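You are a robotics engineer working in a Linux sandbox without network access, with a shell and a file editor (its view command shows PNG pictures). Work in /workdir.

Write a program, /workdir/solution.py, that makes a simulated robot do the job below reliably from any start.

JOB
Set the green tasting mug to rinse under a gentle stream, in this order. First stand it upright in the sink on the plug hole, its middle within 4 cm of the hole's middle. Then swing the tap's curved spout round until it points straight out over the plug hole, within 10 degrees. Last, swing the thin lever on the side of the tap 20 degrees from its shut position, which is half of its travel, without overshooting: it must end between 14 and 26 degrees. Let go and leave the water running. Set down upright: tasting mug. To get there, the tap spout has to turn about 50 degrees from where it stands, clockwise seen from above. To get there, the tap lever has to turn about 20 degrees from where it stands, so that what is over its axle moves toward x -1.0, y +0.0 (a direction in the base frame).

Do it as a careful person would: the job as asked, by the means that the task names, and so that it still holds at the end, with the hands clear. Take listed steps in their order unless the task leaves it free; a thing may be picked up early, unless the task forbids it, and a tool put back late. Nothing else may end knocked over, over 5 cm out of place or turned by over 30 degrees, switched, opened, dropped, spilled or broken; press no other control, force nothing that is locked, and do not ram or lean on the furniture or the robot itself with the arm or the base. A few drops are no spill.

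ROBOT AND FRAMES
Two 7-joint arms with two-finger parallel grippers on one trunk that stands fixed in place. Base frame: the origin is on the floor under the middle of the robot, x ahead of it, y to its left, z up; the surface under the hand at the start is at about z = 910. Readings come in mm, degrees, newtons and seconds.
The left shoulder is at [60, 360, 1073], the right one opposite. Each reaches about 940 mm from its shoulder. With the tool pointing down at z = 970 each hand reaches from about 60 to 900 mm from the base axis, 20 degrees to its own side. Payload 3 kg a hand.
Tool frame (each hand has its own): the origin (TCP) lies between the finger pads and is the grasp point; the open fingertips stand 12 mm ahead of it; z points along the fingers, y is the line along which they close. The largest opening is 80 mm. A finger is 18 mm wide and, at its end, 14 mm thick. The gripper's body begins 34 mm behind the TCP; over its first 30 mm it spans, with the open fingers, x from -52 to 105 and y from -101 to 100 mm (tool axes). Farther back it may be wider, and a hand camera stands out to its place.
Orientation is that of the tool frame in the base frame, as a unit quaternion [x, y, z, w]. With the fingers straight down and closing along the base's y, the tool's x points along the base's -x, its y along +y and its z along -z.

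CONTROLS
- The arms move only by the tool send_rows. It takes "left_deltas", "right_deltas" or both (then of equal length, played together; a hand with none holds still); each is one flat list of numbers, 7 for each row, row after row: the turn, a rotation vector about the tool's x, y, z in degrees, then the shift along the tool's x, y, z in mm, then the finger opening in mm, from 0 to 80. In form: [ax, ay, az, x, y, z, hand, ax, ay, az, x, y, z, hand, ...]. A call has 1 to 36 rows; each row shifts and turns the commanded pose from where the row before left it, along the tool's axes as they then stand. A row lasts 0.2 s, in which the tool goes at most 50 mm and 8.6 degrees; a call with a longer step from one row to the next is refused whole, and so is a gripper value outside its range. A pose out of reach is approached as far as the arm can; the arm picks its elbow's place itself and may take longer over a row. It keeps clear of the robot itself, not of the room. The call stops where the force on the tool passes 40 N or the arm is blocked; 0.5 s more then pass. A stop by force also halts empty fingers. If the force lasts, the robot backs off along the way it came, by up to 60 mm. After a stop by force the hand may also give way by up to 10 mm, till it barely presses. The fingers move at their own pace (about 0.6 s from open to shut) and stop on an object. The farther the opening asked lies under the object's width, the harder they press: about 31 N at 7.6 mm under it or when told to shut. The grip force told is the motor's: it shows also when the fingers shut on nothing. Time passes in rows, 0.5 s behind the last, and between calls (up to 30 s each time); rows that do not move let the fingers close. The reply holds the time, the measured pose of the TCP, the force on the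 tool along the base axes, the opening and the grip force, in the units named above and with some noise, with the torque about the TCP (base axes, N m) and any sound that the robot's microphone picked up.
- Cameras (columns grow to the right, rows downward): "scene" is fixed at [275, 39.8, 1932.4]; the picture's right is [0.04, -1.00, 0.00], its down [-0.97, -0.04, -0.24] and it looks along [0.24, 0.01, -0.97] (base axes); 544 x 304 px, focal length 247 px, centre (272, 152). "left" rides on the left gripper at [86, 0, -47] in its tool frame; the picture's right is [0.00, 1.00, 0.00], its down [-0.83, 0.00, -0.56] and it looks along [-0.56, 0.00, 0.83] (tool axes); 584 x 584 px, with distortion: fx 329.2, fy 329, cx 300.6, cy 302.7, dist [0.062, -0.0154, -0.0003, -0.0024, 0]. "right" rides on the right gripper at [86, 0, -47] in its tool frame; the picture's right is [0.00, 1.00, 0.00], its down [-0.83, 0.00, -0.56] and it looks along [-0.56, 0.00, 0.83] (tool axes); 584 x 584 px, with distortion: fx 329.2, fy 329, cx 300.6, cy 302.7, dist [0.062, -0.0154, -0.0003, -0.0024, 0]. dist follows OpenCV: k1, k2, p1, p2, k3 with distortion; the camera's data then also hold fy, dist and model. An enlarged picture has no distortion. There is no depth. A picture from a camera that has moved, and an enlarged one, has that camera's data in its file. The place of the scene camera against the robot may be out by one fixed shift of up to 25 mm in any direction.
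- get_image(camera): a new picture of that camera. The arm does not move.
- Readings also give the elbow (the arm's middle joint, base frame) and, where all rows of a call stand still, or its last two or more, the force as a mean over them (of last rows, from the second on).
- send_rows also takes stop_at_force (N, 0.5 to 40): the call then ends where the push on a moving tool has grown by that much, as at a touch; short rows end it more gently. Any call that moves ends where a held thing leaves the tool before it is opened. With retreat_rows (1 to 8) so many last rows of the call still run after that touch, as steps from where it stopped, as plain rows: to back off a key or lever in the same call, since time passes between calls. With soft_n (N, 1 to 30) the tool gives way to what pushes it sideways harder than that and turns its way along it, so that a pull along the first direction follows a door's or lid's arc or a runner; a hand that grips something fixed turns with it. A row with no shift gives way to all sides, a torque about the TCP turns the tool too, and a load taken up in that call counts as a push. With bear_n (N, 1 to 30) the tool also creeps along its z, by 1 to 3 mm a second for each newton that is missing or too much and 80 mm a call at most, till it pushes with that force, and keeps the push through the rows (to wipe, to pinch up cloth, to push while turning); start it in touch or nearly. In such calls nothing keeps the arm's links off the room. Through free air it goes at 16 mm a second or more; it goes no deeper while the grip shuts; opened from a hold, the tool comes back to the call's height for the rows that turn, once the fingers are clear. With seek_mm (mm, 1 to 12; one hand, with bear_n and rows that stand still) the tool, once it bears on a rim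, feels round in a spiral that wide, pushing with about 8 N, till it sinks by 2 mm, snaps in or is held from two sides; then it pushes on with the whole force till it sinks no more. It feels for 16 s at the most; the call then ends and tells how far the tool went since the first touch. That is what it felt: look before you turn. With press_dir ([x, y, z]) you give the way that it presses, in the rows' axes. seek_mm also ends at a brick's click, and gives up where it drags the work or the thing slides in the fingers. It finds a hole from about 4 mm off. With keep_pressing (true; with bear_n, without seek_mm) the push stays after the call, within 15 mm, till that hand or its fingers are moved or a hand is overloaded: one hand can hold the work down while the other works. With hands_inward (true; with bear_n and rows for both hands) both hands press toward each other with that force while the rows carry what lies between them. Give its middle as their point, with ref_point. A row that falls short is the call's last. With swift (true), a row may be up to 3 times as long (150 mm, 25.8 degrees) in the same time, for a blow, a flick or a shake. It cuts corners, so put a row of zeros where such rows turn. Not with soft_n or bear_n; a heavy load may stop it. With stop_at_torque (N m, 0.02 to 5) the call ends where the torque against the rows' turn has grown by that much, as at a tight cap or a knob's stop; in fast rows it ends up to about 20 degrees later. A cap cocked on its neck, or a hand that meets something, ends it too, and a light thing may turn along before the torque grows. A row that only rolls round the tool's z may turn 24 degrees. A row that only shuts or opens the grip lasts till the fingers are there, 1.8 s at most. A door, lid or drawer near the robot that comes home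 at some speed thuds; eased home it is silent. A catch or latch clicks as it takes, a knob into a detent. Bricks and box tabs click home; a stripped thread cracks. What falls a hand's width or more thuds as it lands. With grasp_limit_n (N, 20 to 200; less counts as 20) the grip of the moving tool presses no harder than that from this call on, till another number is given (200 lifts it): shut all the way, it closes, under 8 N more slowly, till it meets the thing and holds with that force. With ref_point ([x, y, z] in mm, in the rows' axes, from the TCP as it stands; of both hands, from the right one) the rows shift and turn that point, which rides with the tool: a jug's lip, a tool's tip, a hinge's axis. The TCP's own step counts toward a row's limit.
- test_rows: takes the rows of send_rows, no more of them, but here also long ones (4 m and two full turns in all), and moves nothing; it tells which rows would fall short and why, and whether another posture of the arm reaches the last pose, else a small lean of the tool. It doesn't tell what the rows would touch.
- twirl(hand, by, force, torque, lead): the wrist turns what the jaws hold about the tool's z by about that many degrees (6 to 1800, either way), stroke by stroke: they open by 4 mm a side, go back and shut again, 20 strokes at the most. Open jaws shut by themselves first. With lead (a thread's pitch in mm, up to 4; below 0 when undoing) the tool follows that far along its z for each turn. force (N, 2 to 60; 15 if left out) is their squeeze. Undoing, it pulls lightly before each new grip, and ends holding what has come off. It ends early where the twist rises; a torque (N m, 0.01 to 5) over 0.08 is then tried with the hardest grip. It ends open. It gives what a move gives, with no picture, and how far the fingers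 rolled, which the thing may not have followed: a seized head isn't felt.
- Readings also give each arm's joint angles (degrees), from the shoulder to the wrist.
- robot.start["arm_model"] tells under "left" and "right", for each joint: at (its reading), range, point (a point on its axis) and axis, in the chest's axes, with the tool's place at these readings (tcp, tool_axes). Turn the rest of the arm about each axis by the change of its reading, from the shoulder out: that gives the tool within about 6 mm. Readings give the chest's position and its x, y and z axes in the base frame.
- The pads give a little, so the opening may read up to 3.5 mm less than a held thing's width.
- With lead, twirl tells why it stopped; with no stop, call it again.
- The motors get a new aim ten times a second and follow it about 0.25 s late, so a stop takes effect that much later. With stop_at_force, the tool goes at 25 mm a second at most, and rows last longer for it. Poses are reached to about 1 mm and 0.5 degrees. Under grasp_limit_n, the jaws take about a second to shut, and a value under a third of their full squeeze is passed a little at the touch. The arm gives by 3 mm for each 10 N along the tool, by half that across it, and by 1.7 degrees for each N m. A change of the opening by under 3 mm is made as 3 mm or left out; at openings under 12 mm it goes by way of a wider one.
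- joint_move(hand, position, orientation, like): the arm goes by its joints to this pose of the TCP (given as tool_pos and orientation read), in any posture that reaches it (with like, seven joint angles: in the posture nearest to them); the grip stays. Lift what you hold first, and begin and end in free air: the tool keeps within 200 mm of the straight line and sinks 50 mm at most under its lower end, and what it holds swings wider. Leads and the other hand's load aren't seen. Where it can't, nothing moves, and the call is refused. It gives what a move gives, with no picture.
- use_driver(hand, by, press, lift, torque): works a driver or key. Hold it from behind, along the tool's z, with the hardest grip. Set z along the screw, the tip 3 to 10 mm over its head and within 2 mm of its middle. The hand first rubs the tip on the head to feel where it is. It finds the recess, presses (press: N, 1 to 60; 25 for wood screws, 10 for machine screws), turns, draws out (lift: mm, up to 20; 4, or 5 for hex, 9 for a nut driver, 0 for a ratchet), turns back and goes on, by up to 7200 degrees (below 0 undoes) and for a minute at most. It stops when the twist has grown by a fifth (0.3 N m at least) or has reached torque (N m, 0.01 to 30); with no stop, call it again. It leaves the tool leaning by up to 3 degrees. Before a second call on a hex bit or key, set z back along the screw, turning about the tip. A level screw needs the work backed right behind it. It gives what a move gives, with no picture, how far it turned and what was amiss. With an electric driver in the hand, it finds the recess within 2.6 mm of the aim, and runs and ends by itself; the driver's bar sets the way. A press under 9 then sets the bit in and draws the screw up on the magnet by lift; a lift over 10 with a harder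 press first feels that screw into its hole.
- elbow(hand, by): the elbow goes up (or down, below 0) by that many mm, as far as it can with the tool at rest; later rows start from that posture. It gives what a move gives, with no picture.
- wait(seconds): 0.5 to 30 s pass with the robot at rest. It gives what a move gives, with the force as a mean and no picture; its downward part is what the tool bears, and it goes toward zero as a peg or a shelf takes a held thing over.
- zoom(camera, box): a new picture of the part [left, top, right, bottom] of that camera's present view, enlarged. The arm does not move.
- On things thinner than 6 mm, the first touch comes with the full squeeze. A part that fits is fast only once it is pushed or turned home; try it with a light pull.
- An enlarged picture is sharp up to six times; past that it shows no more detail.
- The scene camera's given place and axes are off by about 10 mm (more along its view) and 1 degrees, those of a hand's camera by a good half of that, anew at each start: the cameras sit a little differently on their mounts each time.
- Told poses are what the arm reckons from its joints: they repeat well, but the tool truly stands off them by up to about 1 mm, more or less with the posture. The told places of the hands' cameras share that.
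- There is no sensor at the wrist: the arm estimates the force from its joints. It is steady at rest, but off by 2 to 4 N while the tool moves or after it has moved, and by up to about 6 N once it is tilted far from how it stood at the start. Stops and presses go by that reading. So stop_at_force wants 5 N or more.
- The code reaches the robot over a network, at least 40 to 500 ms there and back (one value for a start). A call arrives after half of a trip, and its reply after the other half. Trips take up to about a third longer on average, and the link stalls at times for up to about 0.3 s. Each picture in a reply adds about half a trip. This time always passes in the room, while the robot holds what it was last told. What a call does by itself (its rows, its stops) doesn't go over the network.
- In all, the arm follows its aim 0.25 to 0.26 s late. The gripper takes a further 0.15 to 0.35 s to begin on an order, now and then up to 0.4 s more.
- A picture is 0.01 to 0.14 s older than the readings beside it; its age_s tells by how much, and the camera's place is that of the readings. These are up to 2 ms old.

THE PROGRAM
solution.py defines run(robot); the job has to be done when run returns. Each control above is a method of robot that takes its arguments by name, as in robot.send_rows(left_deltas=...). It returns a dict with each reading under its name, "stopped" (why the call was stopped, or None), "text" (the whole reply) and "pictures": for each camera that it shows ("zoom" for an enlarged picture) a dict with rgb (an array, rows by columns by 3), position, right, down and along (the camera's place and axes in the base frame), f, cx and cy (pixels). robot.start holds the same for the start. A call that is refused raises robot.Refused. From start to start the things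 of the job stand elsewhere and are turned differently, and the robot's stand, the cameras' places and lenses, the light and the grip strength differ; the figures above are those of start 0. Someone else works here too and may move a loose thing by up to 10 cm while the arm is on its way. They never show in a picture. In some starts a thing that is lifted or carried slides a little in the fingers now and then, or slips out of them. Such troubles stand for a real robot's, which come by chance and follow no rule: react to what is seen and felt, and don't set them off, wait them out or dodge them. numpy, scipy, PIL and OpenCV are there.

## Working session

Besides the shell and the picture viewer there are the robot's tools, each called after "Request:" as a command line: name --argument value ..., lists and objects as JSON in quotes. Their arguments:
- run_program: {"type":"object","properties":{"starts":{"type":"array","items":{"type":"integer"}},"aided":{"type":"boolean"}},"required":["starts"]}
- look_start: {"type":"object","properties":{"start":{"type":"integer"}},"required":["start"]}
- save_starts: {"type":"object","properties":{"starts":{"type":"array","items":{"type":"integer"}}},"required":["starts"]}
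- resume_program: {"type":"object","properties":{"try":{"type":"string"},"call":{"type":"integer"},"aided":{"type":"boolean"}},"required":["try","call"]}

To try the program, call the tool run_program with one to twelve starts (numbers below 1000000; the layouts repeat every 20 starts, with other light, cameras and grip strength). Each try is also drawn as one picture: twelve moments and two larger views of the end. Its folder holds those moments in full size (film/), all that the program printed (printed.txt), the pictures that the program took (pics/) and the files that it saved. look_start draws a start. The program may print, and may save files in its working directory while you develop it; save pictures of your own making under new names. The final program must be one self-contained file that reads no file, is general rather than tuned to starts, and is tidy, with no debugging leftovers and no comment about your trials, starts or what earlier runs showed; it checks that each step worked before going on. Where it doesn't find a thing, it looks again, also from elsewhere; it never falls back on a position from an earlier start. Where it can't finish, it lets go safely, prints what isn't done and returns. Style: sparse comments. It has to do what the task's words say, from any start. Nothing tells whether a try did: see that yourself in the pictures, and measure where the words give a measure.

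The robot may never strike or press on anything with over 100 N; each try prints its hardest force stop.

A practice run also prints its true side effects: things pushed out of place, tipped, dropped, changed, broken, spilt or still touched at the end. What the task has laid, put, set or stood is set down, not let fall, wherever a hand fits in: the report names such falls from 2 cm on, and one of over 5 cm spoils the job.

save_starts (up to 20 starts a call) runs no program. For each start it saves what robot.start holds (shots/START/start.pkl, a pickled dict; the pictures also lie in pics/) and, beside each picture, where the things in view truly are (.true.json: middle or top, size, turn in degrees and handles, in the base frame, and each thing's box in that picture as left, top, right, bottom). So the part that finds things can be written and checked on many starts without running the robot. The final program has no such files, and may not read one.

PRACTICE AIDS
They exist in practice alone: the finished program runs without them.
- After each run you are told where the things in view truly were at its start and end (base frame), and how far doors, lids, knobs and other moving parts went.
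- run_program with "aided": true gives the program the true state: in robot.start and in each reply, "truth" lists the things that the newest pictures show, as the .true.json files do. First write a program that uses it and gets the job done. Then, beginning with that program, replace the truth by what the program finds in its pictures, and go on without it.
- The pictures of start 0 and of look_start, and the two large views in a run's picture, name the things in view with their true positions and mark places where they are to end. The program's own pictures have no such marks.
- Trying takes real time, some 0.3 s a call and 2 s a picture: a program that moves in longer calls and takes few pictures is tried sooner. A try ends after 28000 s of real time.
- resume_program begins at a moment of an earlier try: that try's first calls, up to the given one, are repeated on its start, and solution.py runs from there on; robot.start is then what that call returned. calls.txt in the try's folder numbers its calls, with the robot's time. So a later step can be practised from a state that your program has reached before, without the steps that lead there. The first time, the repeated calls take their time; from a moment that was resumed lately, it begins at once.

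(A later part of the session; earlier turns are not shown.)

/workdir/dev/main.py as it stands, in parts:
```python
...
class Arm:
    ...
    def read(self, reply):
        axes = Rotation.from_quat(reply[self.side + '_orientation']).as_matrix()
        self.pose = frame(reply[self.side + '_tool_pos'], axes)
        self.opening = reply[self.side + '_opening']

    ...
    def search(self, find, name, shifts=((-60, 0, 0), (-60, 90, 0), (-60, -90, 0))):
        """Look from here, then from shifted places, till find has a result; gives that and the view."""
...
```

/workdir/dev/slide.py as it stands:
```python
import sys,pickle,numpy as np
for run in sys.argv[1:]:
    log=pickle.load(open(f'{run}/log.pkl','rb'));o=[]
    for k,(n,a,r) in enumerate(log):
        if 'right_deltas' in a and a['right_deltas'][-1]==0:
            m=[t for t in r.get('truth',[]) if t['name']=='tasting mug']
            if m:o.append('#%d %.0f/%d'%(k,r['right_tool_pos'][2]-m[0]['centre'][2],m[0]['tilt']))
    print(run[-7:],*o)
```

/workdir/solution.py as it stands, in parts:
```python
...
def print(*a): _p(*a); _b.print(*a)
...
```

```bash
cd /workdir; ls; ls dev runs; wc dev/main.py solution.py; sed -n 1,420p dev/main.py
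```

```text
dev
pics
runs
shots
solution.py
start0
dev:
a.png
ana.py
b.png
base0.py
c.py
c1.py
c2.py
c3.py
c4.py
cal.pkl
cal3.pkl
crop.py
e1.py
inject.py
kin.py
lev.py
main.py
main_v1.py
main_v2.py
main_v3.py
main_v4.py
mk.py
mont.py
rp.py
slide.py
sp.pkl
t1.py
t2.py
t3.py
t4.py
t5.py
t6.py
t7.py
t8.py
tr.py
vis0.py
wrap.py

runs:
002_start21
003_start0
004_start0
005_start1
005_start17
005_start19
005_start2
006_start10
006_start11
006_start12
006_start13
006_start14
006_start3
006_start4
006_start5
006_start6
006_start7
006_start8
006_start9
007_start0
007_start13
007_start15
007_start16
007_start18
007_start6
008_start20
008_start21
008_start22
008_start24
008_start27
008_start29
008_start33
008_start35
008_start36
008_start37
008_start38
008_start39
  804  4219 35626 dev/main.py
  848  4517 37987 solution.py
 1652  8736 73613 total
"""Stand the green mug on the plug hole, swing the spout over it, then open the tap half way."""
from contextlib import suppress

import cv2
import numpy as np
from numpy.linalg import inv, norm
from scipy.ndimage import gaussian_filter1d, map_coordinates
from scipy.optimize import least_squares
from scipy.spatial.transform import Rotation

X, Y, Z = np.eye(3)
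COUNTER_Z = 910
LEVER_GOAL = 20
MUG_TOLERANCE, SPOUT_TOLERANCE, LEVER_TOLERANCE = 24, 5, 3.5
ROUNDS, TROUBLES, REGRIPS = 20, 8, 2

# Lengths in mm, angles in degrees. Sink frame: origin in the plug hole, x toward the tap, z up.
HOLE_RING = (20.4, 30.8)
BOWL_FRONT, BOWL_BACK, BOWL_SIDE = -215, 156, 231
BOWL_FLOOR, BOWL_EDGE, WORKTOP, WALL = -2, 166, 168, 274
SPOUT_AXIS = np.array([205.0, 0.0, 424.0])
SPOUT_ARCH, SPOUT_DROP, SPOUT_TUBE, SPOUT_ASIDE = 95, 48, 10.7, 50
LEVER_HUB = np.array([205.0, -57.5, 220.0])
LEVER_DOT = np.array([-17.2, -0.4, 1.5])
LEVER_TIP = np.array([0.0, -8.0, 106.0])
LEVER_ROD = 5.3
BOTTLE_RADIUS, LABEL_HEIGHT = 55, 50

LANE, TRAVEL_LEVEL = -100, 503
LOW_REACH, HIGH_REACH = 795, 660
TAP_VIEWPOINTS = [((-130, -110, TRAVEL_LEVEL), 10, 25), ((-130, 70, TRAVEL_LEVEL), -20, 25),
                  ((LANE, 230, TRAVEL_LEVEL), -48, 28)]
SEARCH_SPOTS = [(-220, y, TRAVEL_LEVEL) for y in (-520, 0, -300, -780, 420)]
PARKING = {'left': TAP_VIEWPOINTS[-1], 'right': (SEARCH_SPOTS[0], 0, 0)}

# Mug frame: origin in the middle of the rim, x toward the handle, z up.
MUG_HEIGHT, MUG_RADIUS, MUG_WALL, MUG_GLAZE = 95, 39.3, 6.4, 37.3
MUG_MIDDLE = np.array([9.5, 0.0, 0.0])
MUG_HANDLE = np.array([[47, 0, -14], [55, 0, -14], [62, 0, -17], [68, 0, -24], [71, 0, -35],
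                       [68, 0, -50], [58, 0, -67]], float)
CARRY_LIFT, FINGER_GAP = 42, 32
PINCH_SIDES = {'left': np.arange(-60, 181, 10), 'right': np.arange(-15, 121, 5)}

# Tool frame: edges of a fully open finger's dark pad, and the hand's plan as circles (x, y, radius).
PAD_EDGES = np.array([[(9.7, 48.3, -6.6), (9.7, 48.3, 10.3)], [(9.7, 47.3, 12.3), (9.7, 39.8, 12.3)],
                      [(-8.9, 39.8, 0), (-8.9, 39.8, -6.6)], [(-8.9, 39.8, -6.6), (-8.9, 48.3, -6.6)],
                      [(-8.9, 48.3, -6.6), (9.7, 48.3, -6.6)]])
PINCHED_RIM = np.array([0, MUG_RADIUS - MUG_WALL / 2, -28])
HAND_PLAN = np.array([(0, 0, 52), (0, 50, 32), (0, -50, 32), (0, 78, 28), (0, -78, 28), (84, 0, 28)], float)


class Failed(Exception):
    pass


# ---------------------------------------------------------------- geometry

def unit(v):
    return v / np.maximum(norm(v, axis=-1, keepdims=True), 1e-9)


def wrap(degrees):
    return (degrees + 180) % 360 - 180


def heading(v):
    return np.degrees(np.arctan2(v[1], v[0]))


def frame(position=(0, 0, 0), axes=np.eye(3)):
    pose = np.eye(4)
    pose[:3, :3], pose[:3, 3] = axes, position
    return pose


def turn(vector):
    return frame(axes=Rotation.from_rotvec(vector, degrees=True).as_matrix())


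def turn_of(pose):
    return Rotation.from_matrix(pose[:3, :3]).as_rotvec(degrees=True)


def from_six(numbers):
    return frame(numbers[:3]) @ turn(numbers[3:])


def apply(pose, points):
    return np.asarray(points, float) @ pose[:3, :3].T + pose[:3, 3]


def tool_pose(position, yaw=0, tilt=0):
    """Fingers down, then raised forward by tilt and turned about the vertical by yaw."""
    return frame(position) @ turn(yaw * Z) @ turn((180 - tilt) * Y)


def pinch(rim, side):
    """The tool astride the mug's wall, on the side that lies at this heading from the rim's middle."""
    return tool_pose(rim, side + 90) @ frame(-PINCHED_RIM)


def back(pose, distance):
    return pose @ frame(-distance * Z)


def circle(radius, count=36, z=0, phase=0):
    angles = np.linspace(0, 2 * np.pi, count, endpoint=False) + phase
    return np.stack([radius * np.cos(angles), radius * np.sin(angles), np.full(count, z)], 1)


def circle_edge(radius, rising, count=36, z=0):
    """Edge samples are pairs of close points; their order tells which side is the bright one."""
    return np.stack([circle(radius, count, z), circle(radius, count, z, -0.01 * rising)], 1)


def line_edges(segments, count):
    shares = np.linspace(0.15, 0.85, count)[:, None, None] + np.array([[0], [0.005]])
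    return np.concatenate([a + shares * (b - a) for a, b in np.asarray(segments, float)])


def spout_frame(angle):
    return frame(SPOUT_AXIS) @ turn(angle * Z)


def spout_line(angle):
    arch = np.radians(np.arange(20, 181, 4))
    points = [(-SPOUT_ARCH * (1 - np.cos(a)), 0, SPOUT_ARCH * np.sin(a)) for a in arch]
    points += [(-2 * SPOUT_ARCH, 0, -drop) for drop in np.arange(6, SPOUT_DROP, 6)]
    return apply(spout_frame(angle), points)


def spout_grip(angle):
    return back(spout_frame(angle) @ tool_pose(-SPOUT_ARCH * X, 0, 50), SPOUT_ARCH + 2)


def lever_frame(angle):
    return frame(LEVER_HUB) @ turn(-angle * Y)


def lever_grip(angle):
    """The hand comes from the lever's own side, clear of the spout and the stream."""
    along = tool_pose((0, 0, 0), 40, 62)[:3, 2]
    closing = unit(np.cross(LEVER_TIP, along))
    axes = np.stack([np.cross(closing, along), closing, along], 1)
    return back(lever_frame(angle) @ frame(0.83 * LEVER_TIP, axes), 2)


def room_in_bowl(points):
    x, y = points[..., 0], points[..., 1]
    return np.min([x - BOWL_FRONT, BOWL_BACK - x, BOWL_SIDE - abs(y)], 0)


PAD_OUTLINE = np.concatenate([line_edges(PAD_EDGES * [1, -1, 1], 5), line_edges(PAD_EDGES[:, ::-1], 5)])
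HOLE_OUTLINE = np.concatenate([circle_edge(HOLE_RING[0], -1, 24, z=2), circle_edge(HOLE_RING[1], 1, 24)])
BOWL_CORNERS = [(BOWL_FRONT, BOWL_SIDE, BOWL_EDGE), (BOWL_BACK, BOWL_SIDE, BOWL_EDGE),
                (BOWL_BACK, -BOWL_SIDE, BOWL_EDGE), (BOWL_FRONT, -BOWL_SIDE, BOWL_EDGE)]
BOWL_OUTLINE = line_edges(list(zip(BOWL_CORNERS, BOWL_CORNERS[1:])), 10)
RIM_OUTLINE = circle_edge(MUG_GLAZE, 1, 72)


# ---------------------------------------------------------------- seeing

class View:
    """A hand camera's picture with the tool pose it was taken from."""

    def __init__(self, picture, arm):
        self.arm, self.tool, self.opening = arm, arm.pose, arm.opening
        self.focal = np.array([picture['f'], picture.get('fy', picture['f'])])
        self.centre = np.array([picture['cx'], picture['cy']]) - 0.5
        self.dist = np.array(picture.get('dist', np.zeros(5)), float)
        rgb = cv2.GaussianBlur(np.asarray(picture['rgb'], np.float32), (0, 0), 0.8) + 1
        rgb /= np.median((rgb / rgb.mean(2, keepdims=True))[::4, ::4], (0, 1))
        r, g, b = rgb.transpose(2, 0, 1)
        self.grey = np.log(rgb.mean(2) + 60)
        self.green = np.clip((g - np.maximum(r, b)) / (g + 25), 0, 0.25)
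        self.red = (r - (g + b) / 2) / (r + 40)

    def camera(self, mount=None):
        return self.tool @ (self.arm.mount if mount is None else mount)

    @property
    def eye(self):
        return self.camera()[:3, 3]

    def pixels(self, local):
        k1, k2, p1, p2, k3 = self.dist
        x, y = np.moveaxis(local[..., :2] / np.maximum(local[..., 2:], 1e-3), -1, 0)
        r2 = np.minimum(x * x + y * y, 2.5)
        radial = 1 + r2 * (k1 + r2 * (k2 + r2 * k3))
        bent = [x * radial + 2 * p1 * x * y + p2 * (r2 + 2 * x * x),
                y * radial + 2 * p2 * x * y + p1 * (r2 + 2 * y * y)]
        return np.stack(bent, -1) * self.focal + self.centre

    def project(self, points, mount=None):
        return self.pixels(apply(inv(self.camera(mount)), points))

    def ray(self, pixel):
        bent = (np.reshape(pixel, (1, 1, 2)) - self.centre) / self.focal
        return unit(self.camera()[:3, :3] @ [*cv2.undistortPoints(bent, np.eye(3), self.dist).ravel(), 1])

    def on_level(self, pixel, z):
        ray = self.ray(pixel)
        return self.eye + ray * (z - self.eye[2]) / min(ray[2], -0.2)

    def without_fingers(self, image):
        hidden = np.zeros(image.shape, np.uint8)
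        for side in (-1, 1):
            corners = [(x, side * (self.opening / 2 + y), z) for x in (-11, 12)
                       for y, z in ((-1, 14), (15, 14), (-1, -8), (28, -34), (8, -34))]
            outline = self.project(apply(self.tool, corners)).astype(np.int32)
            cv2.fillConvexPoly(hidden, cv2.convexHull(outline), 1)
        return np.where(hidden, np.nan, image)


def sample(image, pixels):
    return map_coordinates(image, [pixels[..., 1], pixels[..., 0]], order=1, cval=np.nan)


def bright_side(pairs):
    along = unit(pairs[:, 1] - pairs[:, 0])
    return np.stack([along[:, 1], -along[:, 0]], 1)


def match_edge(image, pairs, reach, contrast):
    """The steepest rise across each edge sample: its place, direction, and whether it is found and in view."""
    normal = bright_side(pairs)
    offsets = np.arange(-reach - 1, reach + 1.1, 0.25)
    profile = sample(image, pairs[:, :1] + offsets[:, None] * normal[:, None])
    rise = np.nan_to_num(profile[:, 8:] - profile[:, :-8])
    best = rise.argmax(1)
    in_view = np.isfinite(profile).all(1)
    found = in_view & (rise.max(1) > contrast) & (best > 0) & (best < rise.shape[1] - 1)
    return pairs[:, 0] + offsets[best + 4, None] * normal, normal, found, in_view


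def fit_edges(terms, extra, x, reaches):
    """Fit x to terms (image, draw, contrast, weight); also gives each term's matched and visible shares."""
    def misses(x):
        return [((draw(x)[:, 0] - place) * normal).sum(1) * found
                for (_, draw, _, _), (place, normal, found, _) in zip(terms, matches)]

    def residuals(x):
        return np.concatenate([miss * term[3] for miss, term in zip(misses(x), terms)] + [extra(x)])

    for reach in reaches:
        matches = [match_edge(image, draw(x), reach, contrast) for image, draw, contrast, _ in terms]
        x = least_squares(residuals, x, loss='soft_l1', x_scale='jac', max_nfev=12).x
    shares = [((found & (abs(miss) < 1.5)).sum() / max(in_view.sum(), 1), in_view.mean())
              for miss, (_, _, found, in_view) in zip(misses(x), matches)]
    return x, shares


def find_ring(view, image, around, span, bands):
    """The best place, level with around, for a ring given as bands (inner radius, outer radius, weight)."""
    steps = np.arange(-span, span, 1.25)
    grid = around + np.stack(np.meshgrid(steps, steps, [0.0]), -1)[:, :, 0]
    pixels = np.clip(view.project(grid), -10, 1e4).astype(np.float32)
    level = cv2.remap(image - np.median(image), pixels, None, cv2.INTER_LINEAR)
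    radius = 1.25 * np.hypot(*np.mgrid[-35:36, -35:36])
    rings = [((radius >= inner) & (radius <= outer), weight) for inner, outer, weight in bands]
    response = cv2.filter2D(level, -1, sum(weight * ring / ring.sum() for ring, weight in rings))
    return grid[np.unravel_index(response.argmax(), response.shape)]


def pad_term(view, mount_of):
    outline = apply(view.tool, PAD_OUTLINE)
    return view.grey, lambda x: view.project(outline, mount_of(x)), 0.03, 1.5


def mount_from_pads(view):
    """The error of the camera's told mount, from where the open fingers' pads show; or None."""
    local = apply(inv(view.arm.told_mount), PAD_OUTLINE)
    across, along = np.arange(-18, 19, 1.5), np.arange(-30, 31, 2.5)
    shifts = np.stack(np.meshgrid(across, across, along), -1).reshape(-1, 1, 3)
    pixels, out = view.pixels(local[:, 0] - shifts), 5 * bright_side(view.pixels(local))
    rise = np.nan_to_num(sample(view.grey, pixels + out) - sample(view.grey, pixels - out))
    guess = np.r_[shifts[np.clip(rise, -0.4, 0.4).sum(1).argmax(), 0], 0, 0, 0]
    term = pad_term(view, lambda x: view.arm.told_mount @ from_six(x))
    error, [(matched, _)] = fit_edges([term], lambda x: x[3:] / 0.2, guess, (6, 3))
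    return error if matched > 0.6 else None


def find_hole(view):
    around = view.on_level(view.centre - [0, 90], COUNTER_Z - WORKTOP)
    guess = find_ring(view, view.grey, around, 400, [(8, 17, 1), (22, 29, -2), (34, 41, 1)])
    term = view.without_fingers(view.grey), lambda x: view.project(guess + x + HOLE_OUTLINE), 0.05, 1
    x, [(matched, in_view)] = fit_edges([term], lambda x: x / [20, 20, 2], np.zeros(3), (4, 3))
    return guess + x if matched * in_view > 0.8 else None


def find_red_dot(view, near):
    scale = view.focal[0] / norm(near - view.eye)
    rows, columns = np.indices(view.red.shape)
    u, v = view.project(near)
    red = np.where(np.hypot(columns - u, rows - v) < 20 * scale, view.red, 0)
    smooth = cv2.GaussianBlur(red, (0, 0), scale)
    if smooth.max() < 0.12:
        return None
    v, u = np.unravel_index(smooth.argmax(), red.shape)
    weight = np.clip(red - smooth.max() / 2, 0, None) * (np.hypot(columns - u, rows - v) < 5 * scale)
    return np.array([(weight * columns).sum(), (weight * rows).sum()]) / weight.sum()


def tube_score(view, image, line):
    """How much more streaked the picture is on a shiny tube round this line than just beside it."""
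    across = unit(np.cross(np.gradient(line, axis=0), line - view.eye))
    offsets = np.linspace(-2.1, 2.1, 22)[:, None] * SPOUT_TUBE
    steps = np.minimum(abs(np.diff(sample(image, view.project(line[:, None] + offsets * across[:, None])))), 0.06)
    gain = steps[:, 5:16].mean(1) - (steps[:, :4].mean(1) + steps[:, -4:].mean(1)) / 2
    return np.nan_to_num(gain).mean() / 0.06


def spout_angle(views, sink):
    """The angle at which the views show the spout best, or None."""
    images = [view.without_fingers(view.grey) for view in views]
    angles = np.arange(-75, 75, 0.5)
    scores = [np.mean([tube_score(view, image, apply(sink, line)) for view, image in zip(views, images)])
              for line in map(spout_line, angles)]
    scores = gaussian_filter1d(scores, 2)
    return angles[scores.argmax()] if scores.max() > 0.2 else None


def largest_patch(mask, least):
    mask = cv2.morphologyEx(mask.astype(np.uint8), cv2.MORPH_CLOSE, np.ones((13, 13), np.uint8))
    _, _, stats, middles = cv2.connectedComponentsWithStats(mask)
    areas = stats[1:, cv2.CC_STAT_AREA]
    return middles[1 + areas.argmax()] if len(areas) and areas.max() >= least else None


def find_rim(view, around):
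    """The middle of an upright mug's green rim, near and level with around; or None."""
    guess = find_ring(view, np.minimum(view.green, 0.1), around, 150, [(37, 40, 1), (30, 35, -1)])
    term = view.without_fingers(view.green), lambda x: view.project(guess + x + RIM_OUTLINE), 0.02, 1
    x, [(matched, in_view)] = fit_edges([term], lambda x: x / [20, 20, 0.5], np.zeros(3), (5, 3))
    return guess + x * [1, 1, 0] if matched > 0.7 and in_view > 0.5 and abs(x[2]) < 10 else None


def handle_heading(view, rim):
    body = np.concatenate([circle(MUG_RADIUS + 3, z=z) for z in (0, -MUG_HEIGHT)])
    votes = np.where(view.green > 0.1, 1.0, -1.0)
    cv2.fillConvexPoly(votes, cv2.convexHull(view.project(rim + body).astype(np.int32)), 0)
    angles = np.arange(0, 360, 2)
    handles = np.array([rim + apply(turn(angle * Z), MUG_HANDLE) for angle in angles])
    scores = np.nansum(sample(view.without_fingers(votes), view.project(handles)), 1)
    return angles[gaussian_filter1d(scores, 2, mode='wrap').argmax()]


def green_wall(view, rim, depths):
    """For each depth under this rim, whether the picture is green on the near side of a mug."""
    ring = circle(MUG_GLAZE, 72)
    near = rim + ring[unit(ring[:, :2]) @ unit((view.eye - rim)[:2]) > 0.8]
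    return np.mean(sample(view.green, view.project(near - depths[:, None, None] * Z)) > 0.08, 1) > 0.6


def shows_mug(view, rim):
    return green_wall(view, rim, np.arange(15, 80, 5)).mean() > 0.6


def rim_sag(view, rim):
    depths = np.arange(-8, 45)
    return depths[green_wall(view, rim, depths).argmax()]


def find_bottle(view, worktop):
    label = largest_patch(view.red > 0.25, 900)
    if label is None:
        return None
    front = view.on_level(label, worktop + LABEL_HEIGHT)
    return front + 24 * unit((front - view.eye) * [1, 1, 0])


# ---------------------------------------------------------------- moving

class Arm:
    def __init__(self, robot, side):
        self.robot, self.side, self.jaws = robot, side, 80
        self.read(robot.start)
        picture = robot.start['pictures'][side]
        axes = Rotation.from_matrix(np.stack([picture[key] for key in ('right', 'down', 'along')], 1))
        self.told_mount = inv(self.pose) @ frame(picture['position'], axes.as_matrix())
        self.mount_error, self.pad_view = np.zeros(6), None
        self.shoulder = np.add(robot.start['chest position'], robot.start['arm_model'][side]['point'][0])

    @property
    def mount(self):
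        return self.told_mount @ from_six(self.mount_error)

    def read(self, reply):
        axes = Rotation.from_quat(reply[self.side + '_orientation']).as_matrix()
        self.pose = frame(reply[self.side + '_tool_pos'], axes)
        self.opening = reply[self.side + '_opening']

    def distance_to(self, pose):
        return norm(self.pose[:3, 3] - pose[:3, 3])

    def off_centre(self, pose):
        """How far the pose lies from midway between the pads; a slide along them hardly counts."""
        return norm((inv(self.pose) @ pose)[:3, 3] * [0.1, 1, 0.1])

    def within(self, reach, point):
        """The point, drawn toward the shoulder on its level if it lies farther out than reach."""
        out = (point - self.shoulder) * [1, 1, 0]
        return point - unit(out) * max(norm(out) - reach, 0)

    def rows(self, poses, step):
        """Rows through the poses, step mm long at most, that start and end gently."""
        poses = [self.pose, *poses]
        legs = [inv(a) @ b for a, b in zip(poses, poses[1:])]
        legs = np.array([np.r_[leg[:3, 3], turn_of(leg)] for leg in legs])
        lengths = np.maximum(norm(legs[:, :3], axis=1) / step, norm(legs[:, 3:], axis=1) / 8)
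        marks = np.r_[0, np.cumsum(lengths + 1e-6)]
        count = int(np.ceil(marks[-1])) + 3
        pace = np.minimum(np.minimum(np.arange(count), np.arange(count)[::-1]) + 1, 4)
        rows, last = [], self.pose
        for place in np.interp(np.cumsum(pace) / pace.sum() * marks[-1], marks, np.arange(len(poses))):
            leg = min(int(place), len(legs) - 1)
            pose = poses[leg] @ from_six(legs[leg] * (place - leg))
            change, last = inv(last) @ pose, pose
            rows.append([*turn_of(change), *change[:3, 3], self.jaws])
        return rows
```

```bash
cd /workdir; sed -n 420,810p dev/main.py
```

```text
        return rows

    def play(self, rows, **options):
        """Gives why the rows were stopped, or None."""
        rows = rows + [[0] * 6 + [self.jaws]] * 2
        for first in range(0, len(rows), 36):
            deltas = [float(number) for row in rows[first:first + 36] for number in row]
            reply = self.robot.send_rows(**{self.side + '_deltas': deltas}, **options)
            self.read(reply)
            if reply['stopped']:
                return reply['stopped']
        return None

    def go(self, *poses, step=40):
        stopped = self.play(self.rows(poses, step))
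        if stopped or self.distance_to(poses[-1]) > 20:
            raise Failed(f'the {self.side} hand did not arrive ({stopped or "out of reach"})')

    def feel(self, pose):
        """Go slowly toward the pose as far as the way is free; gives whether a touch ended it."""
        opening = self.opening
        for _ in range(6):
            before = self.pose
            stopped = self.play(self.rows([pose], 4), stop_at_force=7)
            # The force reading is rough, so a touch counts only if a second go gets no farther.
            if self.distance_to(pose) < 4 or self.distance_to(before) < 3 or abs(self.opening - opening) > 3:
                break
        return bool(stopped)

    def set_jaws(self, opening):
        self.jaws = opening
        self.play([[0] * 6 + [opening]])

    def holds(self, width):
        return self.jaws == 0 and abs(self.opening - width) < 3.5

    def grip(self, pose, width, name):
        self.feel(pose)
        if self.distance_to(pose) > 7:
            raise Failed(f'the fingers met something on the way to the {name}')
        self.set_jaws(0)
        if not self.holds(width):
            raise Failed(f'the fingers missed the {name}')

    def release(self):
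        self.set_jaws(min(self.opening + 30, 80))
        self.go(back(self.pose, 45), step=15)
        self.jaws = 80
        self.play(self.rows([back(self.pose, 45)], 20))

    def swing(self, pose_at, goal, step):
        """Carry the gripped part round its axle, making up for what the arm gives; gives the angle reached."""
        def felt_angle():
            return min(np.arange(-75, 75, 0.25), key=lambda angle: self.off_centre(pose_at(angle)))

        angle = felt_angle()
        offset = frame(self.pose[:3, 3] - pose_at(angle)[:3, 3])
        for _ in range(3):
            if abs(angle - goal) > 2.5:
                self.go(*[offset @ pose_at(a) for a in np.linspace(angle, goal, 12)[1:]], step=step)
                angle = felt_angle()
        return angle

    def look(self):
        return View(self.robot.get_image(camera=self.side)['pictures'][self.side], self)

    def zoom(self, view, pixel):
        half = np.array(view.grey.shape[::-1]) // 4
        middle = np.clip(pixel, half, 3 * half)
        box = [int(edge) for edge in (*(middle - half), *(middle + half))]
        return View(self.robot.zoom(camera=self.side, box=box)['pictures']['zoom'], self)

    def search(self, find, name, shifts=((-60, 0, 0), (-60, 90, 0), (-60, -90, 0))):
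        """Look from here, then from shifted places, till find has a result; gives that and the view."""
        home = self.pose
        for shift in (None, *shifts):
            if shift:
                self.go(frame(shift) @ home)
            view = self.look()
            found = find(view)
            if found is not None:
                return found, view
        self.go(home)
        raise Failed(f'could not find the {name}')


# ---------------------------------------------------------------- the job

class Job:
    def __init__(self, robot):
        self.left, self.right = self.arms = Arm(robot, 'left'), Arm(robot, 'right')
        self.sink = self.tap = self.bottle = self.placed_rim = self.spout = None
        self.lever, self.regrips = 0, 0

    def undone(self):
        steps = [(self.placed_rim is not None, 'stand the mug on the plug hole', self.place_mug),
                 (self.spout is not None and abs(self.spout) <= SPOUT_TOLERANCE,
                  'swing the spout over the plug hole', lambda: self.swing_spout(0)),
                 (abs(self.lever - LEVER_GOAL) <= LEVER_TOLERANCE,
                  'open the lever half way', lambda: self.swing_lever(LEVER_GOAL))]
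        return [(name, step) for done, name, step in steps if not done]

    def level(self, height):
        return self.sink[2, 3] + height

    def local(self, points):
        return apply(inv(self.sink), points)

    # ---- getting about

    def overhead(self, arm, pose):
        """The nearest pose at travel height that the arm reaches and that lies clear of the spout."""
        x, y, _ = self.local(pose[:3, 3])
        spot = apply(self.sink, (min(x, LANE) if abs(y) < BOWL_SIDE else x, y, TRAVEL_LEVEL))
        return frame(arm.within(HIGH_REACH, spot), pose[:3, :3])

    def travel(self, arm, pose):
        if arm.distance_to(pose) > 5 or norm(turn_of(inv(arm.pose) @ pose)) > 3:
            arm.go(self.overhead(arm, arm.pose), self.overhead(arm, pose), pose)

    def park(self, arm):
        self.travel(arm, self.sink @ tool_pose(*PARKING[arm.side]))

    def let_go(self):
        """Set a held mug down away from the bowl's edge, and take the fingers off their work."""
        for arm in self.arms:
            if arm.holds(MUG_WALL) and arm.pose[2, 2] < -0.95:
                rim = self.local(apply(arm.pose, PINCHED_RIM))
                if room_in_bowl(rim) > -MUG_RADIUS and rim[2] > WORKTOP:
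                    arm.feel(frame(self.sink[:3, :2] @ (np.clip(rim[:2], -50, 0) - rim[:2])) @ arm.pose)
                arm.feel(frame((BOWL_FLOOR + MUG_HEIGHT - 15 - rim[2]) * Z) @ arm.pose)
            if arm.jaws < 80:
                arm.release()

    # ---- sink and tap

    def fit_sink(self, sink, views, dots):
        """Fit the sink's frame and both camera mounts to the views and to the lever's red dot in them."""
        def sink_of(x):
            return frame(x[:3]) @ turn(x[3] * Z)

        def mount_of(arm):
            first = 4 + 6 * self.arms.index(arm)
            return lambda x: arm.told_mount @ from_six(x[first:first + 6])

        def term(view, outline, weight):
            return (view.without_fingers(view.grey),
                    lambda x: view.project(apply(sink_of(x), outline), mount_of(view.arm)(x)), 0.05, weight)

        def extra(x):
            dot = apply(sink_of(x) @ lever_frame(0), LEVER_DOT)
            misses = [3 * (view.project(dot, mount_of(view.arm)(x)) - pixel)
                      for view, pixel in dots if pixel is not None]
            return np.concatenate([x[7:10] / 0.35, x[13:16] / 0.35, *misses])

        terms = [term(view, HOLE_OUTLINE, 1) for view in views] + [term(view, BOWL_OUTLINE, 0.4) for view in views]
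        terms += [pad_term(arm.pad_view, mount_of(arm)) for arm in self.arms]
        guess = np.r_[sink[:3, 3], heading(sink[:, 0]), self.left.mount_error, self.right.mount_error]
        x, [(matched, in_view), *_] = fit_edges(terms, extra, guess, (6, 4, 3))
        if matched * in_view < 0.7:
            raise Failed('the views of the plug hole do not agree')
        self.left.mount_error, self.right.mount_error = x[4:10], x[10:16]
        return sink_of(x)

    def tap_views(self):
        self.park(self.right)
        views = []
        for viewpoint in TAP_VIEWPOINTS:
            self.travel(self.left, self.sink @ tool_pose(*viewpoint))
            views.append(self.left.look())
        return views

    def survey(self):
        """Find the sink from afar, then from near by; gives the near views."""
        for arm in self.arms:
            arm.mount_error, arm.pad_view = arm.search(mount_from_pads, 'finger pads')
        hole, view = self.left.search(find_hole, 'plug hole')
        far = [view, self.right.pad_view]
        self.sink = self.fit_sink(frame(hole), far, [])
        try:
            near = self.tap_views()
            dot = apply(self.sink @ lever_frame(0), LEVER_DOT)
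            self.sink = self.fit_sink(self.sink, near + far, [(view, find_red_dot(view, dot)) for view in near])
        except Failed:
            self.sink = None
            raise
        return near

    def inspect(self):
        views = self.survey() if self.sink is None else self.tap_views()
        if self.placed_rim is not None and not any(shows_mug(view, self.placed_rim) for view in views):
            self.placed_rim = None
        self.spout = spout_angle(views, self.sink)
        if self.spout is None:
            self.spout, _ = self.left.search(lambda view: spout_angle([view], self.sink), 'spout')

    def swing_spout(self, goal):
        def pose_at(angle):
            return self.sink @ spout_grip(angle)

        arm = self.left
        self.park(self.right)
        arm.jaws = 76
        arm.go(self.sink @ tool_pose((LANE, -40, TRAVEL_LEVEL + 40), 10, 35), back(pose_at(self.spout), 45))
        arm.grip(pose_at(self.spout), 2 * SPOUT_TUBE, 'spout')
        arm.swing(pose_at, goal, step=8)
        arm.release()

    def check_lever(self):
        """Place the tap by the shut lever's red dot; later the dot serves as a rough check of the felt angle."""
        shut = apply(self.sink @ lever_frame(0), LEVER_DOT)
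        pixel, view = self.left.search(lambda view: find_red_dot(view, shut), 'lever', ((0, -30, 0), (-40, -20, 0)))
        if self.tap is None:
            ray, expected = view.ray(pixel), shut - view.eye
            self.tap = frame(ray * (ray @ expected) - expected) @ self.sink
        angles = np.arange(0, 2 * LEVER_GOAL, 0.25)
        dots = view.project([apply(self.tap @ lever_frame(angle), LEVER_DOT) for angle in angles])
        seen = angles[norm(dots - pixel, axis=1).argmin()]
        if abs(seen - self.lever) > 7:
            self.lever = seen

    def swing_lever(self, goal):
        def pose_at(angle):
            return self.tap @ lever_grip(angle)

        arm, lookout = self.left, frame(-15 * Z) @ back(self.sink @ lever_grip(LEVER_GOAL / 2), 95)
        self.park(self.right)
        self.travel(arm, lookout)
        self.check_lever()
        if abs(self.lever - goal) <= LEVER_TOLERANCE:
            return
        arm.jaws = FINGER_GAP
        arm.go(back(pose_at(self.lever), 35))
        arm.grip(pose_at(self.lever), 2 * LEVER_ROD, 'lever')
        self.lever = arm.swing(pose_at, goal, step=2.5)
        arm.release()
        arm.go(lookout)
        self.check_lever()

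    # ---- mug

    def hover(self, spot):
        arm, other = self.arms if self.local(spot)[1] > -BOWL_SIDE else self.arms[::-1]
        self.park(other)
        self.travel(arm, self.overhead(arm, tool_pose(spot)))
        return arm

    def sight_mug(self, arm):
        """Where the hand's camera shows green, or None, and the mug's frame if it stands upright there."""
        view = arm.look()
        bottle = find_bottle(view, self.level(WORKTOP)) if arm is self.right else None
        if bottle is not None:
            self.bottle = bottle
        patch = largest_patch(view.green > 0.1, 60)
        if patch is None:
            return None, None
        close = arm.zoom(view, patch)
        for ground in (BOWL_FLOOR, WORKTOP):
            spot = view.on_level(patch, self.level(ground + MUG_HEIGHT))
            rim = find_rim(close, spot)
            if rim is not None and (room_in_bowl(self.local(rim)) > 0) == (ground == BOWL_FLOOR):
                return rim, frame(rim) @ turn(handle_heading(close, rim) * Z)
        return spot, None

    def find_mug(self):
        """Follow any green till a hand hovers over the upright mug; gives that arm and the mug's frame."""
        for spot in apply(self.sink, SEARCH_SPOTS):
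            for _ in range(4):
                arm = self.hover(spot)
                seen, mug = self.sight_mug(arm)
                if seen is None or norm((seen - spot)[:2]) < 40:
                    break
                spot = seen
            if mug is not None:
                return arm, mug
        raise Failed('could not find the mug standing upright')

    def clearance(self, poses):
        """How far the upright hand stays from the spout, the bottle, the wall and the bowl's sides."""
        plan = self.local([apply(pose, HAND_PLAN * [1, 1, 0]) for pose in poses])
        gaps = [norm(plan[..., None, :2] - spout_line(self.spout)[:, :2], axis=-1).min(-1) - SPOUT_TUBE,
                WALL - plan[..., 0], np.where(plan[..., 2] < WORKTOP - 20, room_in_bowl(plan), np.inf)]
        if self.bottle is not None:
            gaps.append(norm((plan - self.local(self.bottle))[..., :2], axis=-1) - BOTTLE_RADIUS)
        return (np.min(gaps, 0) - HAND_PLAN[:, 2]).min()

    def plan_carry(self, arm, mug):
        """The side to pinch and the tool's way from over the mug's place to over the plug hole."""
        rim, handle = mug[:3, 3], heading(mug[:, 0])
        target = apply(self.sink, (BOWL_FLOOR + MUG_HEIGHT) * Z)
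        nearest, last = heading(arm.shoulder - rim) % 360, heading(arm.shoulder - target) % 360
        x, y, z = self.local(rim)

        def way(side):
            goal = target - apply(turn((handle + last - side) * Z), MUG_MIDDLE)
            stops = [[*rim, side], [*arm.within(LOW_REACH + PINCHED_RIM[1], goal), last]]
            if z > WORKTOP:
                stops[1:1] = [[*apply(self.sink, (min(x, LANE), y, z)), side],
                              [*apply(self.sink, (LANE, np.clip(y, -60, 60), z)), last]]
            places = np.concatenate([np.linspace(a, b, 10) for a, b in zip(stops, stops[1:])])
            return [pinch(place[:3] + CARRY_LIFT * Z, place[3]) for place in places]

        def merit(side):
            spare_reach = LOW_REACH - norm((pinch(rim, side)[:3, 3] - arm.shoulder)[:2])
            return (min(self.clearance(way(side)), spare_reach, 30)
                    + 0.2 * min(abs(wrap(side - handle)), 55) - 0.1 * abs(side - nearest))

        side = max((side for side in nearest + PINCH_SIDES[arm.side] if abs(wrap(side - handle)) > 36), key=merit)
        if self.clearance(way(side)) < -25:
            raise Failed('there is no room for the hand at the mug')
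        return side, way(side)

    def on_hole(self, mug):
        x, y, z = self.local(apply(mug, MUG_MIDDLE))
        return z < WORKTOP and np.hypot(x, y) <= MUG_TOLERANCE

    def pinch_mug(self, arm, mug, side):
        """Grip the mug's wall after a last look from just above it; gives the mug's frame in the tool's."""
        self.travel(arm, pinch(mug[:3, 3] + 68 * Z, side))
        rim = find_rim(arm.look(), mug[:3, 3])
        if rim is None or norm(rim - mug[:3, 3]) > 6:
            raise Failed('the mug is no longer where it was seen')
        arm.jaws = FINGER_GAP
        arm.go(pinch(rim + 50 * Z, side), step=10)
        arm.grip(pinch(rim, side), MUG_WALL, 'mug')
        return inv(arm.pose) @ frame(rim, mug[:3, :3])

    def carry_mug(self, arm, mug):
        """Take the mug to the plug hole; gives its frame as it then stands."""
        def sag():
            view, rim = arm.look(), apply(arm.pose, PINCHED_RIM)
            if not arm.holds(MUG_WALL) or not shows_mug(view, rim):
                raise Failed('the mug is not in the fingers')
            return rim_sag(view, rim)

        side, way = self.plan_carry(arm, mug)
        rims = self.local([apply(pose, PINCHED_RIM) for pose in way])
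        brink = max(np.argmax(room_in_bowl(rims) > -2 * MUG_RADIUS), 1)
        held = self.pinch_mug(arm, mug, side)
        at_first = sag()
        arm.go(*way[:brink], step=28)
        if sag() > at_first + 8 and self.regrips < REGRIPS:
            self.regrips += 1
            raise Failed('the mug has slid in the fingers')
        arm.go(*way[brink:], step=36)
        if not arm.holds(MUG_WALL):
            raise Failed('the mug is not in the fingers')
        if not arm.feel(frame(-(CARRY_LIFT + 15) * Z) @ way[-1]):
            raise Failed('the mug did not meet the bottom of the sink')
        mug = arm.pose @ held
        mug[2, 3] = self.level(BOWL_FLOOR + MUG_HEIGHT)
        arm.release()
        mug[:3, 3], _ = arm.search(lambda view: find_rim(view, mug[:3, 3]), 'mug in the sink', ((-30, 0, 50),))
        return mug

    def place_mug(self):
        arm, mug = self.find_mug()
        if not self.on_hole(mug):
            # The steps have to be done in their order, so later ones are taken back first.
            if self.lever > LEVER_TOLERANCE:
                return self.swing_lever(0)
            if abs(self.spout) < SPOUT_ASIDE / 2:
                return self.swing_spout(SPOUT_ASIDE)
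            mug = self.carry_mug(arm, mug)
        self.placed_rim = mug[:3, 3] if self.on_hole(mug) else None


def run(robot):
    job, troubles = Job(robot), 0
    for _ in range(ROUNDS):
        try:
            job.inspect()
            if not job.undone():
                print('Done: the mug stands on the plug hole under the running tap.')
                return
            _, step = job.undone()[0]
            step()
        except (Failed, robot.Refused) as trouble:
            print(f'Trouble: {trouble}')
            with suppress(Failed, robot.Refused):
                job.let_go()
            troubles += 1
            if troubles == TROUBLES:
                break
    print('Not done: ' + ('; '.join(name for name, _ in job.undone()) or 'the last check'))
```

```bash
cd /workdir/dev; cat inject.py; cat mk.py; cat wrap.py; python3 ana.py ../runs/008_* 2>&1 | tail -80; python3 slide.py ../runs/008_* 2>&1 | tail -30
```

```text
# ---- development: faults of my own, to try the recovery paths
def _inject(robot):
    global MUG_TOLERANCE
    mode = min(_MODES, key=lambda m: norm(np.subtract(robot.start['left_tool_pos'], m[0])))[1]
    print('inject', mode); n = dict(find=0, plan=0, go=0, ins=0)
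    find, plan, go, ins = Job.find_mug, Job.plan_carry, Arm.go, Job.inspect
    def f(self):
        arm, mug = find(self); n['find'] += 1
        return arm, (frame(mode[1]) @ mug if mode[0] == 'moved' and n['find'] == 1 else mug)
    def p(self, arm, mug):
        side, way = plan(self, arm, mug); n['plan'] += 1
        if mode[0] in ('off', 'late') and n['plan'] == 1:
            way[-6:] = [frame(np.multiply(mode[1], k / 5)) @ w for k, w in enumerate(way[-6:])]
        return side, way
    def g(self, *poses, step=40):
        if step == 28 and not n['go'] and mode[0] in ('drop', 'halt'):
            n['go'] = 1; go(self, *poses[:mode[1]], step=step)
            if mode[0] == 'drop': self.set_jaws(14); self.set_jaws(0)
            raise Failed('injected')
        return go(self, *poses, step=step)
    def i(self):
        global MUG_TOLERANCE
        ins(self)
        if mode[0] == 'late' and self.lever > 10 and not n['ins']:
            n['ins'] = 1; MUG_TOLERANCE = 24; self.placed_rim = None
    if mode[0] == 'late': MUG_TOLERANCE = 200
    Job.find_mug, Job.plan_carry, Arm.go, Job.inspect = f, p, g, i
_run2 = run
def run(robot):
    _inject(robot); _run2(robot)
import sys
from tr import start
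s=open('/workdir/dev/main.py').read()+open('/workdir/dev/wrap.py').read()
if len(sys.argv)>1: s+=open('/workdir/dev/inject.py').read()+'_MODES = %r\n'%[(start(k%20)['left_tool_pos'],v) for k,v in eval(sys.argv[1]).items()]
open('/workdir/solution.py','w').write(s);compile(s,'s','exec')


# ---- development wrapper
import pickle as _pk, traceback as _tb, time as _tm
np.set_printoptions(precision=1, suppress=True, linewidth=200)
import builtins as _b
_out = []
def _p(*a): _out.append(' '.join(str(x) for x in a))
def print(*a): _p(*a); _b.print(*a)
class _Spy:
    def __init__(s, r): s._r = r; s.start = r.start; s.Refused = r.Refused; s.log = [('start', {}, r.start)]
    def __getattr__(s, n):
        f = getattr(s._r, n)
        def g(**k):
            r = f(**k); s.log.append((n, k, r))
            if 'time_s' in r:
                h = 'left' if 'left_deltas' in k or k.get('hand') == 'left' else 'right'
                _p(f'   #{len(s.log)-1}', h[0], len(k.get(h + '_deltas', [])) // 7, r['time_s'], r[h + '_tool_pos'], 'F', r[h + '_contact_force'], 'op', r[h + '_opening'], r[h + '_grip_force'], [round(a) for a in r[h + '_joint angles']], (r['stopped'] or '')[:110], {a: b for a, b in r.items() if not a.startswith(('left', 'right', 'chest')) and a not in ('stopped', 'text', 'time_s', 'truth', 'pictures')} or '')
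            elif n != 'test_rows':
                _p(f'   #{len(s.log)-1} pic', k.get('camera'), [(t['name'][-5:], t.get('now', (t.get('centre'), t.get('yaw'), t.get('tilt')))) for t in r.get('truth', []) if t['name'] in ('tasting mug', 'tap spout', 'tap lever')] or '')
            return r
        return g
def _trace(owner, name, show):
    f = getattr(owner, name)
    def g(self, *a, **k):
        r = f(self, *a, **k); _p('>', name, show(self, r)); return r
    setattr(owner, name, g)
_m = lambda m: (m[:3, 3], round(heading(m[:, 0])), 'bbox', apply(m, 19 * X)[:2])
_trace(Job, 'fit_sink', lambda s, r: (r[:3, 3], round(heading(r[:, 0]), 2)))
_trace(Job, 'inspect', lambda s, r: (s.spout, s.placed_rim))
_trace(Job, 'check_lever', lambda s, r: s.lever)
_sag = rim_sag
def rim_sag(*a):
    r = _sag(*a); _p('> sag', r); return r
_trace(Job, 'find_mug', lambda s, r: (r[0].side, _m(r[1]), 'bottle', s.bottle))
_trace(Job, 'plan_carry', lambda s, r: (round(r[0]), round(s.clearance(r[1]))))
_trace(Job, 'carry_mug', lambda s, r: _m(r))
_run = run
def run(robot):
    spy = _Spy(robot); _out.clear()
    try: _run(spy)
    except Exception: print(_tb.format_exc())
    _pk.dump(spy.log, open('log.pkl', 'wb'))
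    open('trace.txt', 'w').write('\n'.join(_out).replace('np.float64', '').replace('array', '') + '\n')
008_start20 spout 49.5 49.5 0.0 0.5 lever 0 18.5 plan (224, 71) sag 0 0 | ltap=24#42 ltop=45#59 lwall=36#55 lwet=41#56 down [-5, -5]
      ; [362.0, -91.0, 957.0], -19.0, 0 ; [362.0, -90.0, 958.0], -18.0, 1 ; [359.0, -90.0, 995.0], -17.0, 2 ; [630.0, 250.0, 787.0], -13.0, 0
008_start21 spout 49.5 49.0 0.5 0.0 lever 0 18.25 plan (198, 37) sag 4 2 | ltap=24#45 ltop=44#60 lwall=35#57 lwet=40#59 rbot=51#23 down [-7, -6]
      ; [713.0, -157.0, 957.0], -4.0, 0 ; [713.0, -157.0, 958.0], -3.0, 1 ; [540.0, -79.0, 998.0], 3.0, 2 ; [630.0, 254.0, 787.0], 26.0, 0
008_start22 spout 49.0 49.0 0.0 0.0 lever 0 18.75 plan (182, 83) sag 11 10 | ltap=24#45 ltop=44#59 lwall=35#57 lwet=41#59 rrack=36#22 down [-7, -6]
      ; [647.0, -318.0, 957.0], 69.0, 0 ; [646.0, -316.0, 958.0], 71.0, 1 ; [523.0, -105.0, 998.0], 90.0, 2 ; [618.0, 209.0, 787.0], 114.0, 0
008_start24 spout 49.5 50.0 0.0 0.0 lever 0 18.5 plan (194, 73) sag 4 5 | ltap=23#39 ltop=44#57 lwall=36#54 lwet=41#56 down [-3, -4]
      ; [524.0, -259.0, 957.0], -40.0, 0 ; [523.0, -257.0, 958.0], -38.0, 1 ; [526.0, -181.0, 997.0], -32.0, 2 ; [628.0, 149.0, 787.0], -14.0, 0
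008_start27 spout 50.0 50.0 0.0 0.0 lever 0 18.5 plan (245, 87) sag -3 -3 | ltap=23#39 ltop=44#57 lwall=34#55 lwet=41#58 down [-8, -8]
      ; [393.0, -117.0, 957.0], -170.0, 0 ; [392.0, -118.0, 958.0], -168.0, 1 ; [391.0, -117.0, 998.0], -167.0, 2 ; [613.0, 201.0, 787.0], 172.0, 0
008_start29 spout 49.0 49.0 0.5 0.5 lever 0 19.0 plan (202, 82) sag 5 4 | ltap=25#42 ltop=44#57 lwall=37#54 lwet=41#56 down [-7, -7]
      ; [453.0, -187.0, 957.0], 86.0, 0 ; [452.0, -186.0, 958.0], 88.0, 1 ; [465.0, -110.0, 998.0], 94.0, 2 ; [617.0, 207.0, 787.0], 111.0, 0
008_start33 spout 49.5 49.5 0.5 0.0 lever 0 18.5 plan (192, 82) sag -1 -1 | ltap=24#45 ltop=40#62 lwall=37#58 lwet=40#59 down [-7, -7]
      ; [594.0, -229.0, 957.0], 84.0, 0 ; [593.0, -228.0, 958.0], 86.0, 1 ; [517.0, -84.0, 997.0], 99.0, 2 ; [617.0, 257.0, 787.0], 122.0, 0
008_start35 spout 49.5 49.5 0.5 0.5 lever 0 18.5 plan (225, 84) sag -1 -2 | ltap=24#39 ltop=45#57 lwall=36#55 lwet=40#56 down [-6, -7]
      ; [359.0, -93.0, 957.0], 168.0, 0 ; [358.0, -93.0, 958.0], 170.0, 1 ; [367.0, -62.0, 996.0], 171.0, 2 ; [563.0, 251.0, 787.0], 176.0, 0
008_start36 spout 49.5 49.5 0.5 0.5 lever 0 18.5 plan (203, 75) sag 0 0 | ltap=24#46 ltop=45#61 lwall=36#59 lwet=41#60 down [-4, -4]
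      ; [574.0, -132.0, 957.0], 44.0, 0 ; [573.0, -131.0, 958.0], 46.0, 1 ; [482.0, -99.0, 997.0], 49.0, 2 ; [577.0, 207.0, 787.0], 66.0, 0
008_start37 spout 49.5 49.5 0.5 0.0 lever 0 18.5 plan (194, 82) sag 1 1 | ltap=24#39 ltop=45#57 lwall=36#55 lwet=40#56 down [-6, -6]
      ; [380.0, -264.0, 957.0], 69.0, 0 ; [378.0, -264.0, 958.0], 70.0, 1 ; [441.0, -123.0, 996.0], 79.0, 2 ; [670.0, 209.0, 787.0], 98.0, 0
008_start38 spout 49.5 50.0 0.5 0.5 lever 0 18.75 plan (204, 70) sag -2 -1 | ltap=24#39 ltop=44#57 lwall=35#55 lwet=40#56 down [-7, -7]
      ; [400.0, -223.0, 957.0], -20.0, 0 ; [400.0, -222.0, 958.0], -18.0, 1 ; [429.0, -84.0, 997.0], -10.0, 2 ; [581.0, 250.0, 787.0], 7.0, 0
008_start39 spout 49.0 49.0 0.0 0.5 lever 0 18.25 plan (279, 86) sag -1 0 | lbot=49#60 ltap=24#42 ltop=44#57 lwall=35#54 lwet=41#58 down [-4, -4]
      ; [442.0, -154.0, 957.0], -138.0, 0 ; [441.0, -155.0, 958.0], -136.0, 1 ; [447.0, -122.0, 997.0], -141.0, 2 ; [614.0, 202.0, 787.0], 168.0, 0
start20 #20 21/1 #22 22/2 #24 21/1 #25 21/1 #26 21/1
start21 #23 20/1 #25 22/2 #27 21/2 #28 20/1 #29 20/1
start22 #23 20/1 #25 22/2 #27 20/1 #28 20/1 #29 20/1
start24 #20 19/1 #22 20/2 #24 24/2 #25 23/1 #26 23/1
start27 #20 18/1 #22 19/2 #24 18/2 #25 18/1 #26 18/1
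start29 #20 19/1 #22 20/2 #24 20/1 #25 19/0 #26 19/1
start33 #23 20/1 #25 21/2 #27 21/1 #28 20/1 #29 20/1
start35 #20 20/1 #22 20/2 #24 21/2 #25 20/1 #26 20/1
start36 #24 20/1 #26 22/2 #28 24/2 #29 23/1 #30 23/1
start37 #20 20/1 #22 21/2 #24 21/2 #25 20/1 #26 20/1
start38 #20 19/1 #22 20/2 #24 20/1 #25 20/1 #26 20/1
start39 #20 20/1 #22 21/2 #24 21/2 #25 23/1 #26 22/1
```

```bash
cd /workdir; cp dev/main.py dev/main_v5.py; python3 - <<'E'
import re,ast,collections
s=open('dev/main.py').read()
t=ast.parse(s)
names=set()
for n in ast.walk(t):
    if isinstance(n,(ast.FunctionDef,ast.ClassDef)): names.add(n.name)
    if isinstance(n,ast.Name) and isinstance(n.ctx,ast.Store): names.add(n.id)
    if isinstance(n,ast.Attribute) and isinstance(n.ctx,ast.Store): names.add(n.attr)
    if isinstance(n,ast.alias): names.add(n.asname or n.name)
c=collections.Counter(re.findall(r'[A-Za-z_]\w*',s))
print('once:',[n for n in names if c[n]<2])
print('max line',max(len(l) for l in s.splitlines()))
print([l for l in s.splitlines() if re.search(r'truth|open\(|pickle|trial|start \d',l)])
E
cp dev/main.py solution.py; python3 -c "import solution"; rm -rf __pycache__; ls
```

```text
once: ['run']
max line 116
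[]
dev
pics
runs
shots
solution.py
start0
```

```bash
cd /workdir; cmp dev/main.py solution.py && echo same; ls runs | tail -5
```

```text
same
008_start35
008_start36
008_start37
008_start38
008_start39
```

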